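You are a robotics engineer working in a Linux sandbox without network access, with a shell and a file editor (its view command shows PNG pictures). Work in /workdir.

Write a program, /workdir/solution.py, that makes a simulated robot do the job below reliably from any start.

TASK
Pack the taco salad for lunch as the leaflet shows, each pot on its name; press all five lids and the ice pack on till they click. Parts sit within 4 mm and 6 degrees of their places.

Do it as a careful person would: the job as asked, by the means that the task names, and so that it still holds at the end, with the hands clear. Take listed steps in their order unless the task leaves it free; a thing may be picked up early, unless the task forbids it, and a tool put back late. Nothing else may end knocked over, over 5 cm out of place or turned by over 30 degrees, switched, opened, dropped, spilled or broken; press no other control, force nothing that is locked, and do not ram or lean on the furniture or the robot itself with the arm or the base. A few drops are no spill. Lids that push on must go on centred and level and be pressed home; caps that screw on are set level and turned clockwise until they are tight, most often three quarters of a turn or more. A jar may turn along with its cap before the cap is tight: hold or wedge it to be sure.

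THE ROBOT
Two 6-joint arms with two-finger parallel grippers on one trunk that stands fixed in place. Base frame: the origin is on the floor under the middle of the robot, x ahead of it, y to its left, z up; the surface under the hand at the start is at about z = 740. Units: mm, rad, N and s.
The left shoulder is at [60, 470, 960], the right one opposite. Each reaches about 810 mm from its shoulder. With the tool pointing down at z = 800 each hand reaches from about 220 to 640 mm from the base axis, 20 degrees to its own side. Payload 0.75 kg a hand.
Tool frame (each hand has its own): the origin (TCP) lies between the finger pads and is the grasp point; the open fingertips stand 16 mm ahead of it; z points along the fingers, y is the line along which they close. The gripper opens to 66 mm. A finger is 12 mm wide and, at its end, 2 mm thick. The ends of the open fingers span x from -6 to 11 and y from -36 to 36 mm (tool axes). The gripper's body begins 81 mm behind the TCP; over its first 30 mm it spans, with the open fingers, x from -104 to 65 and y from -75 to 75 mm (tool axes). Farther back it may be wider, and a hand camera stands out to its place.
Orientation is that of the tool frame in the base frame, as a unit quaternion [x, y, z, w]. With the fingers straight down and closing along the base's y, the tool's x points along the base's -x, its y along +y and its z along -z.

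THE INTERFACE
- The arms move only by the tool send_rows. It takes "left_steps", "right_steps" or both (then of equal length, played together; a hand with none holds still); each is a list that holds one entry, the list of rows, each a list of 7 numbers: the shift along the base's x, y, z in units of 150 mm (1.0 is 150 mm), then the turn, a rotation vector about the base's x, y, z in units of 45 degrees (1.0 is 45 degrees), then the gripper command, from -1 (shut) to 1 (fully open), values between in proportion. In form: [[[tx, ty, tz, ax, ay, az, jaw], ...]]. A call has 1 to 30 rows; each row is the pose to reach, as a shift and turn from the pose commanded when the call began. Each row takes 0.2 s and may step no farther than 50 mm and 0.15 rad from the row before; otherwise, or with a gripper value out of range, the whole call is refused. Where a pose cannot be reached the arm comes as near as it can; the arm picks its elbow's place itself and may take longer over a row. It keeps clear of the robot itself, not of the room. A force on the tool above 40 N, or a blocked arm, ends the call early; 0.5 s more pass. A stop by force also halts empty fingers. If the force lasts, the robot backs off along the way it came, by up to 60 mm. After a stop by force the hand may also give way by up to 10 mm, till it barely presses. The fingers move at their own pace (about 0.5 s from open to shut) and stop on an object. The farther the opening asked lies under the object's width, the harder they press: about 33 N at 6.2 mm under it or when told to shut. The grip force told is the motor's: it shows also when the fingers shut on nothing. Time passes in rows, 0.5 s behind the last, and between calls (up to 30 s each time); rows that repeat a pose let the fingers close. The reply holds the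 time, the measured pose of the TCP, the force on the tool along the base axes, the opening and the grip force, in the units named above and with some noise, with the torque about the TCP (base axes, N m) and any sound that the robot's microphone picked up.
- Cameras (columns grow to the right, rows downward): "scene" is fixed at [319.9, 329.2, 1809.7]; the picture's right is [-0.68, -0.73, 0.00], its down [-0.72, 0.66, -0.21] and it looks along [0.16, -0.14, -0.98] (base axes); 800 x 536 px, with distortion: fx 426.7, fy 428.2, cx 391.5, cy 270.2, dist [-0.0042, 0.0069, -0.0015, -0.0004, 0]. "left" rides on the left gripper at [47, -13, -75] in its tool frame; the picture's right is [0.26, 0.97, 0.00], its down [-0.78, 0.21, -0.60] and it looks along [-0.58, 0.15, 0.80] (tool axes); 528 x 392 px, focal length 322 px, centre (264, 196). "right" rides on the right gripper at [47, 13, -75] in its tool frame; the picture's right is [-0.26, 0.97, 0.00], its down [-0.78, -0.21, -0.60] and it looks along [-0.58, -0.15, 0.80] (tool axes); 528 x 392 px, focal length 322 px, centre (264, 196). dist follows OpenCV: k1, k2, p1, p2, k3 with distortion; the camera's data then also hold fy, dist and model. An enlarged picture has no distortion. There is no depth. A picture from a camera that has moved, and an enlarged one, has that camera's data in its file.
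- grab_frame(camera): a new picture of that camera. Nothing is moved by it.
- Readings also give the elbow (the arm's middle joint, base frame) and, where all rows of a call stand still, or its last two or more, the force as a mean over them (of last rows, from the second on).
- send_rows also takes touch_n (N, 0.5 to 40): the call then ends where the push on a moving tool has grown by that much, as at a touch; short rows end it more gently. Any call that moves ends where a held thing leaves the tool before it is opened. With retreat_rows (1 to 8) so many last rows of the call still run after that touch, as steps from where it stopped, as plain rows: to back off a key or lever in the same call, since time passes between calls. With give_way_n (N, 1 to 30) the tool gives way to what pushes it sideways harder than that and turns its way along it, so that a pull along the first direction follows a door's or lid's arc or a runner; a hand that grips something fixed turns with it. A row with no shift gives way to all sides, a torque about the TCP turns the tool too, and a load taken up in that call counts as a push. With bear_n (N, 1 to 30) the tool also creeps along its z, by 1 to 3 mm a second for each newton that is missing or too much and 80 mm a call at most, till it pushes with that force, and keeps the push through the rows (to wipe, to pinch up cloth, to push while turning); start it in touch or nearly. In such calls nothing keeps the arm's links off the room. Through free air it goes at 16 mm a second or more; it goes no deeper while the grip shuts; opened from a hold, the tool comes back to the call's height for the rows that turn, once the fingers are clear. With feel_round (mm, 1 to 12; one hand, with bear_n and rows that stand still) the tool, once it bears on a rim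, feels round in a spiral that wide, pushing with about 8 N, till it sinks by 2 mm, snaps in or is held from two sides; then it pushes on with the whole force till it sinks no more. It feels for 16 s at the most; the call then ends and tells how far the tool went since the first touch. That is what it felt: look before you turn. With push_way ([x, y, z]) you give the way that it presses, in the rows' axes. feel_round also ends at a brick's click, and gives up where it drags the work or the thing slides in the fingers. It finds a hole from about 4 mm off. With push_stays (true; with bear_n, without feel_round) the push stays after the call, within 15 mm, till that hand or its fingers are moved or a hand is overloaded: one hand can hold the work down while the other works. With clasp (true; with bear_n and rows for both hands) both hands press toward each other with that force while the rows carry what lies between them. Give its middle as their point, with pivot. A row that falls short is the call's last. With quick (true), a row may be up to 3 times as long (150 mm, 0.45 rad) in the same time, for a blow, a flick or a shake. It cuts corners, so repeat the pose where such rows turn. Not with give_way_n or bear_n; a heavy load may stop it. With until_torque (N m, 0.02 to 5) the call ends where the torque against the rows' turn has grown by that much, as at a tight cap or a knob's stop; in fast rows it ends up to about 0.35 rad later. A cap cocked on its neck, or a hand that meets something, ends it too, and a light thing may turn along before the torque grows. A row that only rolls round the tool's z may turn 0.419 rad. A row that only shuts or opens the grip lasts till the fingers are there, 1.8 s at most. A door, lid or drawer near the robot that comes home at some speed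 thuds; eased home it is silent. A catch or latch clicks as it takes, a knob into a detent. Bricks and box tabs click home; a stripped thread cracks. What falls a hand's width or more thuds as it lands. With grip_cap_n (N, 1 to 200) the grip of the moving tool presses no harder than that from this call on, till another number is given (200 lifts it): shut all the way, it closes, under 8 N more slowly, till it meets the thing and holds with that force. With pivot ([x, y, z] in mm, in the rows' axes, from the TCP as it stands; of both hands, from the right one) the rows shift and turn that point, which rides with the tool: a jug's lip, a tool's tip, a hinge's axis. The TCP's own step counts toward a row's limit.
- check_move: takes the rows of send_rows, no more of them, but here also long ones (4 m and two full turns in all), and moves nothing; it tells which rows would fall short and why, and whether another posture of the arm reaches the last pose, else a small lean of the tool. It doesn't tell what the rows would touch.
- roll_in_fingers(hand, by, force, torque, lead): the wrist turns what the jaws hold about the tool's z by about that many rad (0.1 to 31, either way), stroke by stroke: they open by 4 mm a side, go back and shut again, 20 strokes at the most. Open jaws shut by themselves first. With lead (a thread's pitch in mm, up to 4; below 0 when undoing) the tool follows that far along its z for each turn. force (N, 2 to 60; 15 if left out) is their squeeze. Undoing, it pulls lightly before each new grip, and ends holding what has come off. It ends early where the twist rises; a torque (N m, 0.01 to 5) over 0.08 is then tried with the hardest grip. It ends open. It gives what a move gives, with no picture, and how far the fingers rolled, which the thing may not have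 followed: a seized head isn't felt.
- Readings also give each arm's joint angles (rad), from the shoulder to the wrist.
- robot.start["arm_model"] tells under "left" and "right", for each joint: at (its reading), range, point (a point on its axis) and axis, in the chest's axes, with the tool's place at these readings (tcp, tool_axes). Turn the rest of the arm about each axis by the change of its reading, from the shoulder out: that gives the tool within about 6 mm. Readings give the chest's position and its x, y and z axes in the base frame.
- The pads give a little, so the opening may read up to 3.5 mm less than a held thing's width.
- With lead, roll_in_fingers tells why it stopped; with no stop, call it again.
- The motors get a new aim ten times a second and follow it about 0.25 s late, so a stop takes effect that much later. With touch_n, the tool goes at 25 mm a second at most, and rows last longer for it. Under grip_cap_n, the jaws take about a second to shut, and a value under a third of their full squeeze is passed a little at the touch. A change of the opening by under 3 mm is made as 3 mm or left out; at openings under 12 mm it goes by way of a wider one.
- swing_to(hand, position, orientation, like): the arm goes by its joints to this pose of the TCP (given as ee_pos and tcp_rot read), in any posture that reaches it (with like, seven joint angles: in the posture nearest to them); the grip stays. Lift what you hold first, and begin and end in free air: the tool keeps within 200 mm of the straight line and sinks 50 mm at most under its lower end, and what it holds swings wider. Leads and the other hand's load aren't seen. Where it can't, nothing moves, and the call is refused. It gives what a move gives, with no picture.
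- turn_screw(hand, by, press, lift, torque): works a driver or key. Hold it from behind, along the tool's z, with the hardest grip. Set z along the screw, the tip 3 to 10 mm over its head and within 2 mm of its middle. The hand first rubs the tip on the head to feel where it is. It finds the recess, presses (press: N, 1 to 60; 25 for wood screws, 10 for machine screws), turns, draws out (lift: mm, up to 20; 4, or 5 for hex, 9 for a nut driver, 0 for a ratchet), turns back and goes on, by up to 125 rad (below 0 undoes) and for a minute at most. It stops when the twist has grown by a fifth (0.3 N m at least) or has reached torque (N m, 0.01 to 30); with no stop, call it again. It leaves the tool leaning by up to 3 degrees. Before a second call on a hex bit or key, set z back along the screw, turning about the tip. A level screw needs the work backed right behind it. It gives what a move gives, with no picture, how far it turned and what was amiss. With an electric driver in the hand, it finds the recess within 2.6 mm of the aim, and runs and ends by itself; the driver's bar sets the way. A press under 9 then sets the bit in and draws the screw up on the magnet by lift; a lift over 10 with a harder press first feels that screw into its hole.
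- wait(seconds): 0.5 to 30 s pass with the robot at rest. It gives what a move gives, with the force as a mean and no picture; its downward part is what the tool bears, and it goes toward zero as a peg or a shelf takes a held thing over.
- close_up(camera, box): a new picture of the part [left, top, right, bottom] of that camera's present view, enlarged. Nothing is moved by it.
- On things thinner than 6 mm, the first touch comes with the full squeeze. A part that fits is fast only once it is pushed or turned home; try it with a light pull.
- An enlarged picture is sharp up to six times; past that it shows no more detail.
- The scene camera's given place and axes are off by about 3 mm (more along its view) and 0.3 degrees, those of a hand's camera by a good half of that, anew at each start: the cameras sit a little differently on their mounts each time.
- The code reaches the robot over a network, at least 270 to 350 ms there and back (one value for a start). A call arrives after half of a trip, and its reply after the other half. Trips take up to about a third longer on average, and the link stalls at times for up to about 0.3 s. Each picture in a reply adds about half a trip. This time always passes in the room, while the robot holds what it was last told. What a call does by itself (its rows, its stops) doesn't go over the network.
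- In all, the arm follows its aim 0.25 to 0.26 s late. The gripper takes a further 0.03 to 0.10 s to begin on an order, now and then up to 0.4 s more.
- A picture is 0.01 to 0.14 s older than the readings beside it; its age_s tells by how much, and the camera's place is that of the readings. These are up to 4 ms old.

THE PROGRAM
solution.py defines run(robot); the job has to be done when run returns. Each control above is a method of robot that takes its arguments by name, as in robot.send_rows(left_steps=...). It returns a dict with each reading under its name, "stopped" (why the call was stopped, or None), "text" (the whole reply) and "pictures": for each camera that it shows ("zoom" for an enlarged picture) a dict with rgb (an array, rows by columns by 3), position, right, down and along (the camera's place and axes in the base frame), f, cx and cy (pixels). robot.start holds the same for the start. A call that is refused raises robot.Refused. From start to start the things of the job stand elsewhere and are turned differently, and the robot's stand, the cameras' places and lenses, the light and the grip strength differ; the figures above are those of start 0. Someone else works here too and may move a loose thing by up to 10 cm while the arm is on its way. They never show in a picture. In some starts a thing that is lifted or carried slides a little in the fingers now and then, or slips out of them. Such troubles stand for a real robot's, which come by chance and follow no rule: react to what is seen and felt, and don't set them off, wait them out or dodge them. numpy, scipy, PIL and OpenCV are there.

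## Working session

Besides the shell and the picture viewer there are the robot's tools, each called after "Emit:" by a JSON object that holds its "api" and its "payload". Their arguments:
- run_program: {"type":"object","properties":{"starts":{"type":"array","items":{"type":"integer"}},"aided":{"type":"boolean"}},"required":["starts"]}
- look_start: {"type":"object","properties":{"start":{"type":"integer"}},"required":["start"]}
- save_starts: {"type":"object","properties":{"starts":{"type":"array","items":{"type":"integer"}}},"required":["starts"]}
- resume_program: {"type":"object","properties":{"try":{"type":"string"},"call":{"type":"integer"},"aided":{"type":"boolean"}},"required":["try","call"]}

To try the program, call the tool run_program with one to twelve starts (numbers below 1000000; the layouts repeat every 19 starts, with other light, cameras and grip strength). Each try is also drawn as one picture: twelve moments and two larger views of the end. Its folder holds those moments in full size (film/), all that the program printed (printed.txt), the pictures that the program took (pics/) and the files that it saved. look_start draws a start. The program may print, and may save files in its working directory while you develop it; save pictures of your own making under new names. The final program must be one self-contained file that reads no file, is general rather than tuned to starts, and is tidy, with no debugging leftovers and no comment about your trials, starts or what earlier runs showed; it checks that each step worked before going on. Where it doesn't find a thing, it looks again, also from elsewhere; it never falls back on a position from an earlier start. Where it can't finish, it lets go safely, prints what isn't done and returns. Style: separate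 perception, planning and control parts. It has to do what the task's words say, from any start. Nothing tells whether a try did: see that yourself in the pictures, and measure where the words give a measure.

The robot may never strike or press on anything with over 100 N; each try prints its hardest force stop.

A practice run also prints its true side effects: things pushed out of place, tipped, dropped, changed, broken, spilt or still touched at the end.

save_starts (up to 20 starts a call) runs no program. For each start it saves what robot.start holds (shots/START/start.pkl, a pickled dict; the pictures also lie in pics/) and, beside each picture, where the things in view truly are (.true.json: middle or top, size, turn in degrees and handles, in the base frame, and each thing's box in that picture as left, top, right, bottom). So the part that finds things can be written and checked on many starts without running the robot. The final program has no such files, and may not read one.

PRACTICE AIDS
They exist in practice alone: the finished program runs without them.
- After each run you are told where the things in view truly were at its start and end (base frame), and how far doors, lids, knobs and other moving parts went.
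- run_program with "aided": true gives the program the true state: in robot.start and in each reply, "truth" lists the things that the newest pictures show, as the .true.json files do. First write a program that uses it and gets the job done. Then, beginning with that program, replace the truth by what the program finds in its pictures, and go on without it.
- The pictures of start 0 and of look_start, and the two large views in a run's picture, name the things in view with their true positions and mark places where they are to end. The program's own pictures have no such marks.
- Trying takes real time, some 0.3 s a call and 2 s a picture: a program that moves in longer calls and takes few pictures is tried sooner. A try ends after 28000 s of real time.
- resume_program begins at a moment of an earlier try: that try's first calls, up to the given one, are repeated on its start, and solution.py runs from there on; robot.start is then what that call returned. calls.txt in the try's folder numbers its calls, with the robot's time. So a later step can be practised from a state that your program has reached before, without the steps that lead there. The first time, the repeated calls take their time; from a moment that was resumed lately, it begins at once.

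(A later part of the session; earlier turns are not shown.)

```bash
cd /workdir && cat exp2.py dev.py v.py tmp/vv.py pr.sh r build.sh; cat tmp/ed.py
```

```text
MOST_TROUBLES = 6
FORCE = []
_pc2 = plan_carry
def plan_carry(arms, seat, *a):
    if FORCE:
        p = FORCE[0]; print(' FORCED', p.part.name, p.arm.side, round(p.cost, 1), pf(p.target)); return p, False
    return _pc2(arms, seat, *a)
def tumble(job, seat, stance, rng):
    pot, w = seat.part, job.world
    for attempt in range(3):
        obstacles = w.others(pot); planner = CarryPlanner(pot, obstacles, TUMBLING_GRIPS)
        places = resting_places(pot.shape, 0, obstacles, job.bounds)
        room = footprint_room(pot.shape, places[:, :2], 0, [o for o in obstacles if not isinstance(o.shape, Board)])
        places = places[(room > 45) & (places[:, 1] > 120) & (places[:, 0] > job.bounds[0][0] + 60)]
        plan = None
        for k in range(40):
            plan = planner.plan(job.arms[:1], pot.pose, pot.shape.pose_at(places[rng.integers(len(places))], stance, rng.random() * 6.28), 5)
            if plan: break
        if not plan: print('NO PLAN', pot.name); return
        FORCE[:] = [plan]
        try: job.carry(seat)
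        except Trouble as t:
            print('Trouble:', t); FORCE.clear(); job.unload(job.arms[0]); job.hands.let_go(job.arms[0])
        FORCE.clear()
        if round(tilt_of(pot.pose) / (np.pi / 2)) == stance: return
def collect(job):
    for arm in job.arms: job.hands.withdraw(arm)
    w = job.world
    def note(view):
        keep(view); LOG.setdefault('toppled', []).append((view.tag, {p.name: p.pose for p in w.parts}, REC.truth)); print('VIEW', view.tag)
    note(w.scan_by_scene_camera(job.robot))
    for x, y in ((320, 330), (450, 200)):
        arm = job.arms[0]; job.hands.fly(arm, arm.within_reach(pose_of([x, y, TABLE + 280], hand_rotation(0, -12 * DEG)))); note(w.scan_by_hand(arm))
def body(job):
    global STOP
    STOP = lambda j: len(j.seats) > 1
    job.work(); rng = np.random.default_rng(int(abs(job.world.tub.pose[0, 3]) * 100))
    seats = job.seats[1:5]
    for seat in seats: tumble(job, seat, 1, rng)
    collect(job)
    for seat in seats[int(rng.integers(2))::2]: tumble(job, seat, 2, rng)
    collect(job)
    STOP = lambda j: j.muddled or all(s.part.checked for s in seats)
    job.work()
def run(robot): dev_run(robot, body)


# ---------------- development logging (not part of the final program)
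import pickle, time, traceback, sys, os
np.set_printoptions(suppress=True, linewidth=220, precision=1, sign=' ')
def fmt(step): return np.r_[step[:3], step[3:] / DEG]
def pf(p): return f'[{p[0,3]:.1f} {p[1,3]:.1f} {p[2,3]:.1f} y{yaw_of(p)/DEG:.0f} t{tilt_of(p)/DEG:.1f}]'
class Rec:
    def __init__(s, robot): s.r, s.n, s.log, s.start, s.Refused, s.t, s.truth = robot, 0, [], robot.start, robot.Refused, 0, robot.start.get('truth')
    def __getattr__(s, name):
        def call(**kw):
            r = s.last = getattr(s.r, name)(**kw); s.n += 1; s.t = r.get('time', s.t); s.truth = r.get('truth') or s.truth
            extra = [l for l in r['text'].split('\n') if any(w in l.lower() for w in ('sound', 'heard', 'click', 'thud', 'stopped', 'reach'))]
            if extra: print(f'   #{s.n} TEXT', ' | '.join(extra)[:300])
            return r
        return call
REC = None; LOG = dict(pics={}, fits=[], moves=[], events=[], pushes=[]); JOB = None
def to_plain(shape):
    if isinstance(shape, Group): return ('Group', [(to_plain(s), p) for s, p in shape.members], [(to_plain(s), p) for s, p in shape.bystanders])
    return (type(shape).__name__, dict(vars(shape)))
def keep(picture):
    if not hasattr(picture, 'tag'):
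        picture.tag = REC.n; big = picture.rgb.shape[1] > 600
        LOG['pics'][REC.n] = dict(jpg=cv2.imencode('.jpg', picture.rgb, [1, 93 if big else 97, cv2.IMWRITE_JPEG_SAMPLING_FACTOR, cv2.IMWRITE_JPEG_SAMPLING_FACTOR_444])[1], pose=picture.pose, f=picture.focal, c=picture.centre, blocked=cv2.imencode('.png', picture.blocked)[1], state=getattr(picture, 'state', None))
_fit = fit_pose; LAST = []; NAME = ['']
def fit_pose(picture, shape, guess, spread, hulls=(), margin=1.5):
    f = _fit(picture, shape, guess, spread, hulls, margin); keep(picture); LAST.append(f)
    LOG['fits'].append((picture.tag, NAME[0], pickle.dumps(to_plain(shape)), guess, spread, list(hulls), f.pose, f.found, f.sought, picture.pose))
    return f
def traced(cls, name):
    def deco(show):
        f = getattr(cls, name); setattr(cls, name, lambda self, *a, **k: show(f, self, *a, **k))
    return deco
def ident(fr): return None if fr is None else JOB.world.everything.index(fr) if isinstance(fr, Part) else 'scene' if fr is JOB.world.scene else 'left' if fr is JOB.arms[0].hand else 'right'
USED = []
@traced(World, 'absorb')
def _(f, s, picture, part, fit):
    USED.append(fit); LOG['events'].append(('see', picture.tag, ident(picture.carrier), getattr(picture, 'state', None), picture.pose, ident(part), part.pose, fit.pose, fit.information, fit.pull, fit.found, fit.sought)); f(s, picture, part, fit)
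@traced(World, 'put')
def _(f, s, part, pose, spread, base=None):
    f(s, part, pose, spread, base); LOG['events'].append(('put', REC.n, ident(part), ident(base), part.local, spread))
@traced(World, 'jostle')
def _(f, s, part):
    f(s, part); LOG['events'].append(('jostle', REC.n, ident(part)))
@traced(World, 'measure')
def _(f, s, picture, part):
    LAST.clear(); USED.clear(); NAME[0] = part.name; p0 = part.pose; r = f(s, picture, part)
    k = [i for i, x in enumerate(LAST) if USED and x is USED[0]]
    print(f'   #{picture.tag} see {part.name}{"(held)" if isinstance(part.root, Hand) else ""} {r}', ' '.join(('*' if i in k else '') + f'{x.found}/{x.sought}' for i, x in enumerate(LAST)), fmt(step_between(p0, USED[0].pose)) if USED else '', '->', pf(part.pose)); return r
@traced(World, 'find')
def _(f, s, view, part, found):
    LAST.clear(); USED.clear(); NAME[0] = part.name; keep(view); r = f(s, view, part, found)
    print(f'   #{view.tag} find {part.name} {r}', (f'{USED[0].found}/{USED[0].sought} ' + pf(part.pose)) if r else ' '.join(f'{x.found}/{x.sought}' for x in LAST)); return r
@traced(World, 'photograph')
def _(f, s, arm):
    p = f(s, arm); p.state = dict(side=arm.side, joints=arm.joints, reading=arm.hand.reading, mount=arm.mount, opening=arm.opening, load=arm.load and arm.load.name); return p
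@traced(Arm, 'follow')
def _(f, s, path, free=True):
    e = dict(n=REC.n, side=s.side, start=s.joints, path=np.array(path), free=free, load=s.load and s.load.name, trim=s.trim.copy(), before=s.command); s.sent = []
    f(s, path, free); e.update(end=s.joints, sent=[s.chain.solve(c) for c in s.sent], force=s.force); LOG['moves'].append(e)
@traced(Arm, 'play')
def _(f, s, commands, **o):
    s.sent = commands; f(s, commands, **o)
@traced(Arm, 'line')
def _(f, s, goal, pace=15.0, free=True):
    f(s, goal, pace, free); e = step_between(goal, s.pose)
    if pace in (4, 10): print(f'  #{REC.n} {s.side[0]} {"set" if free else "low"} z {s.pose[2,3]:.1f} err', fmt(e), 'F', s.force)
@traced(Arm, 'push')
def _(f, s, over, force):
    q = s.joints; f(s, over, force); LOG['pushes'].append((REC.n, s.side, force, q, s.joints, s.chain.solve(s.command), s.force)); print(f'  #{REC.n} {s.side[0]} push {force} off', fmt(step_between(over, s.pose)), 'F', s.force)
@traced(Arm, 'set_jaw')
def _(f, s, opening, squeeze=200):
    n = REC.n; f(s, opening, squeeze)
    if REC.n > n and opening == 0: print(f'  #{REC.n} {s.side[0]} shut -> {s.opening}')
_pc = plan_carry
def plan_carry(arms, seat, *a):
    t = time.process_time(); plan, stop = _pc(arms, seat, *a)
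    if not plan: return plan, stop
    h = plan.part.pose @ plan.grip.hand
    print(f' PLAN {plan.part.name} {pf(plan.part.pose)} {plan.arm.side} cost {plan.cost:.1f} lean {np.arccos(-plan.grip.hand[2,2])/DEG:.0f} pt {plan.grip.handle.point} head {np.arctan2(-h[1,0],-h[0,0])/DEG:.0f} stop {not stop and pf(plan.target)} cpu {time.process_time()-t:.1f}')
    return plan, stop
_tp = plan_tub_place
def plan_tub_place(arms, tub, obstacles, bounds):
    p = _tp(arms, tub, obstacles, bounds); print(f' TUB {pf(tub.pose)} ->', p is not None and pf(p)); return p
_mf = Seat.misfit.fget
def _misfit(s):
    m = _mf(s); print(f'  #{REC.n} MISFIT {sys._getframe(1).f_code.co_name} {s.part.name} side {m[0]:.1f} height {m[1]:.1f} turn {m[2]/DEG:.1f}'); return m
Seat.misfit = property(_misfit)
class _P(pickle.Pickler):
    def persistent_id(s, o): return 'robot' if o is REC else o.__name__ if isinstance(o, type) and globals().get(o.__name__) is o else None
class _U(pickle.Unpickler):
    def persistent_load(s, k): return REC if k == 'robot' else globals()[k]
STOP = lambda job: False
@traced(Job, 'next_step')
def _(f, s):
    _P(open(f'ck{REC.n}.pkl', 'wb')).dump(s); step = None if STOP(s) else f(s)
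    if step: print(f'STEP #{REC.n} t {REC.t:.0f}', getattr(step, 'func', step).__name__, *[a.part.name for a in getattr(step, 'args', [])], flush=True)
    def guarded():
        try: step()
        except Trouble: raise
        except Exception: traceback.print_exc(file=sys.stdout); raise
    return step and guarded
RESUME = None
def dev_run(robot, body=None):
    global REC, JOB
    REC = Rec(robot); t0 = time.time(); out = sys.stdout; sys.stdout = open('trace.txt', 'w', buffering=1)
    try:
        if RESUME:
            JOB = _U(open(f'/workdir/runs/{RESUME[0]}/ck{RESUME[1]}.pkl', 'rb')).load(); REC.n = RESUME[1]
        else:
            JOB = Job(REC)
        (body or Job.work)(JOB); JOB.finish()
    except Exception: traceback.print_exc(file=sys.stdout)
    print('END calls', REC.n, 'sim', REC.t, 'real', round(time.time() - t0), 'cpu', round(time.process_time()), 'troubles', JOB.troubles)
    sys.stdout = out
    lines = [l.strip()[:130] for l in open('trace.txt') if l.startswith(('Trouble', 'The ', 'Not ', 'END', 'Traceback'))]
    print('\n'.join(lines if len(lines) < 9 else lines[:4] + ['...'] + lines[-4:]))
    LOG['start'] = {k: v for k, v in robot.start.items() if k != 'pictures'}; pickle.dump(LOG, open('log.pkl', 'wb'))
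def run(robot): dev_run(robot)
"view logged hand pictures with fit overlays: ./r v.py RUN n1 n2 ... [cols=3] [k=1]"
from off import *
import core
def unplain(p):
    if p[0]=='Group': return Group([(unplain(s),q) for s,q in p[1]],[(unplain(s),q) for s,q in p[2]])
    s=object.__new__(getattr(core,p[0])); s.__dict__.update(p[1]); return s
def loadlog(run): return pickle.load(open(rundir(run)+'/log.pkl','rb'))
def getpic(d,n):
    e=d['pics'][n]; p=Picture(dict(rgb=cv2.imdecode(e['jpg'],1),f=e['f'],cx=e['c'][0]+.5,cy=e['c'][1]+.5),e['pose']); p.blocked=cv2.imdecode(e['blocked'],0); return p
def fits(d,n): return [dict(name=f[1],shape=unplain(pickle.loads(f[2])),guess=f[3],spread=f[4],hulls=f[5],pose=f[6],found=f[7],sought=f[8]) for f in d['fits'] if f[0]==n]
def loadscan(path):
    e=pickle.load(open(path,'rb')); p=Picture(dict(rgb=cv2.imdecode(e['png'],1),f=e['f'],cx=e['c'][0]+.5,cy=e['c'][1]+.5),e['pose']); p.blocked=cv2.imdecode(e['blocked'],0); return p
if __name__=='__main__':
    o=dict(a.split('=') for a in sys.argv[2:] if '=' in a); d=loadlog(sys.argv[1]); ims=[]
    for n in [int(a) for a in sys.argv[2:] if '=' not in a]:
        p=getpic(d,n); F=fits(d,n); last={f['name']:f for f in sorted(F,key=lambda f:f['found']/max(f['sought'],1))}
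        ims.append((str(n),draw(p,[] if o.get('raw') else [(f['shape'],f[o.get('w','pose')]) for f in last.values()],float(o.get('k',1)),mask=not o.get('raw'))))
    sheet(ims,int(o.get('cols',3)))
"views from several runs: ./r tmp/vv.py 019_27:809 ... "
from v import *
o=dict(a.split('=') for a in sys.argv[1:] if '=' in a); ims=[]; cache={}
for a in sys.argv[1:]:
    if '=' in a: continue
    run,n=a.split(':'); n=int(n); d=cache.get(run) or cache.setdefault(run,loadlog(run))
    p=getpic(d,n); F=fits(d,n); last={f['name']:f for f in sorted(F,key=lambda f:f['found']/max(f['sought'],1))}
    ims.append((a,draw(p,[] if o.get('raw') else [(f['shape'],f[o.get('w','pose')]) for f in last.values()],float(o.get('k',1)),mask=not o.get('raw'))))
sheet(ims,int(o.get('cols',3)))
#!/bin/bash
# compact view of a run's prints: ./pr.sh RUN [from-pattern]
sed -n "/${2:-.}/,\$p" $(ls /workdir/runs/$1*/trace.txt /workdir/runs/$1*/printed.txt 2>/dev/null | sort -r | head -1) | grep -v " set z" | cut -c1-${3:-170} | awk '/ low z/{buf[n++]=$0; next} {for(i=(n>2?n-2:0);i<n;i++)print buf[i]; n=0; print}'
#!/bin/bash
cd /workdir; cat src/*.py > core.py; PYTHONPATH=/workdir:$PYTHONPATH python3 "$@"
#!/bin/bash
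# ./build.sh            -> final solution.py ; ./build.sh dev exp.py -> with logging and an experiment
cd /workdir; cat src/*.py > core.py
if [ "$1" = dev ]; then cat core.py dev.py $2 > solution.py; else cp core.py solution.py; fi
python3 -c "import ast;ast.parse(open('solution.py').read())"
def sub(p,old,new):
    p=F.get(p,p); s=open(p).read(); assert s.count(old)==1,(p,old,s.count(old)); open(p,'w').write(s.replace(old,new))
def between(p,a,b,new):
    p=F.get(p,p); s=open(p).read(); i=s.index(a); j=s.index(b,i) if b else len(s); open(p,'w').write(s[:i]+new+s[j:])
import glob
F={f.split('/')[-1][:2]:f for f in glob.glob('/workdir/src/*.py')}
```

```bash
cd /workdir && for s in 69 58 71 73; do echo == $s; cat runs/023_start$s/printed.txt | cut -c1-200 | tail -20; done; ls runs/023_start69
```

```text
== 69
Trouble: the cheese pot is not seen where it should be
Trouble: the beans pot is not seen where it should be
Not packed: tub lid, pot lid, pot lid, pot lid, pot lid, ice pack, fork, beans pot, tomato pot, cheese pot
END calls 403 sim 886.1 real 751 cpu 57 troubles 1
== 58
Trouble: the fingers came down on something by the mince pot
Trouble: the beans pot is not seen where it should be
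Trouble: the beans pot is not seen where it should be
Trouble: the beans pot is not seen where it should be
...
Trouble: the cheese pot is not seen where it should be
Trouble: the beans pot is not seen where it should be
Not packed: tub lid, pot lid, pot lid, pot lid, pot lid, ice pack, fork, beans pot, tomato pot, cheese pot
END calls 379 sim 834.9 real 686 cpu 43 troubles 1
== 71
Trouble: the left arm stopped: stopped in row 6 (left hand): the held thing left the tool; the commanded pose is now the measured 
The holder has slipped out of the fingers.
Trouble: the mince pot is not seen where it should be
Trouble: the beans pot is not seen where it should be
Not packed: tub lid, pot lid, pot lid, pot lid, pot lid, ice pack, fork, beans pot, tomato pot, cheese pot
END calls 430 sim 909.8 real 773 cpu 50 troubles 2
== 73
Trouble: the tub is not seen where it should be
Trouble: the fingers came down on something by the tomato pot
Trouble: the left arm stopped: stopped in row 7 (left hand): the held thing left the tool; the commanded pose is now the measured 
The tomato pot has slipped out of the fingers.
Traceback (most recent call last):
END calls 304 sim 686.3 real 569 cpu 44 troubles 1
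calls.txt
ck0.pkl
ck100.pkl
ck11.pkl
ck20.pkl
ck31.pkl
ck325.pkl
ck355.pkl
ck395.pkl
ck397.pkl
ck4.pkl
ck400.pkl
ck49.pkl
ck98.pkl
film
film.png
log.pkl
pics
printed.txt
solution.py
trace.txt
```

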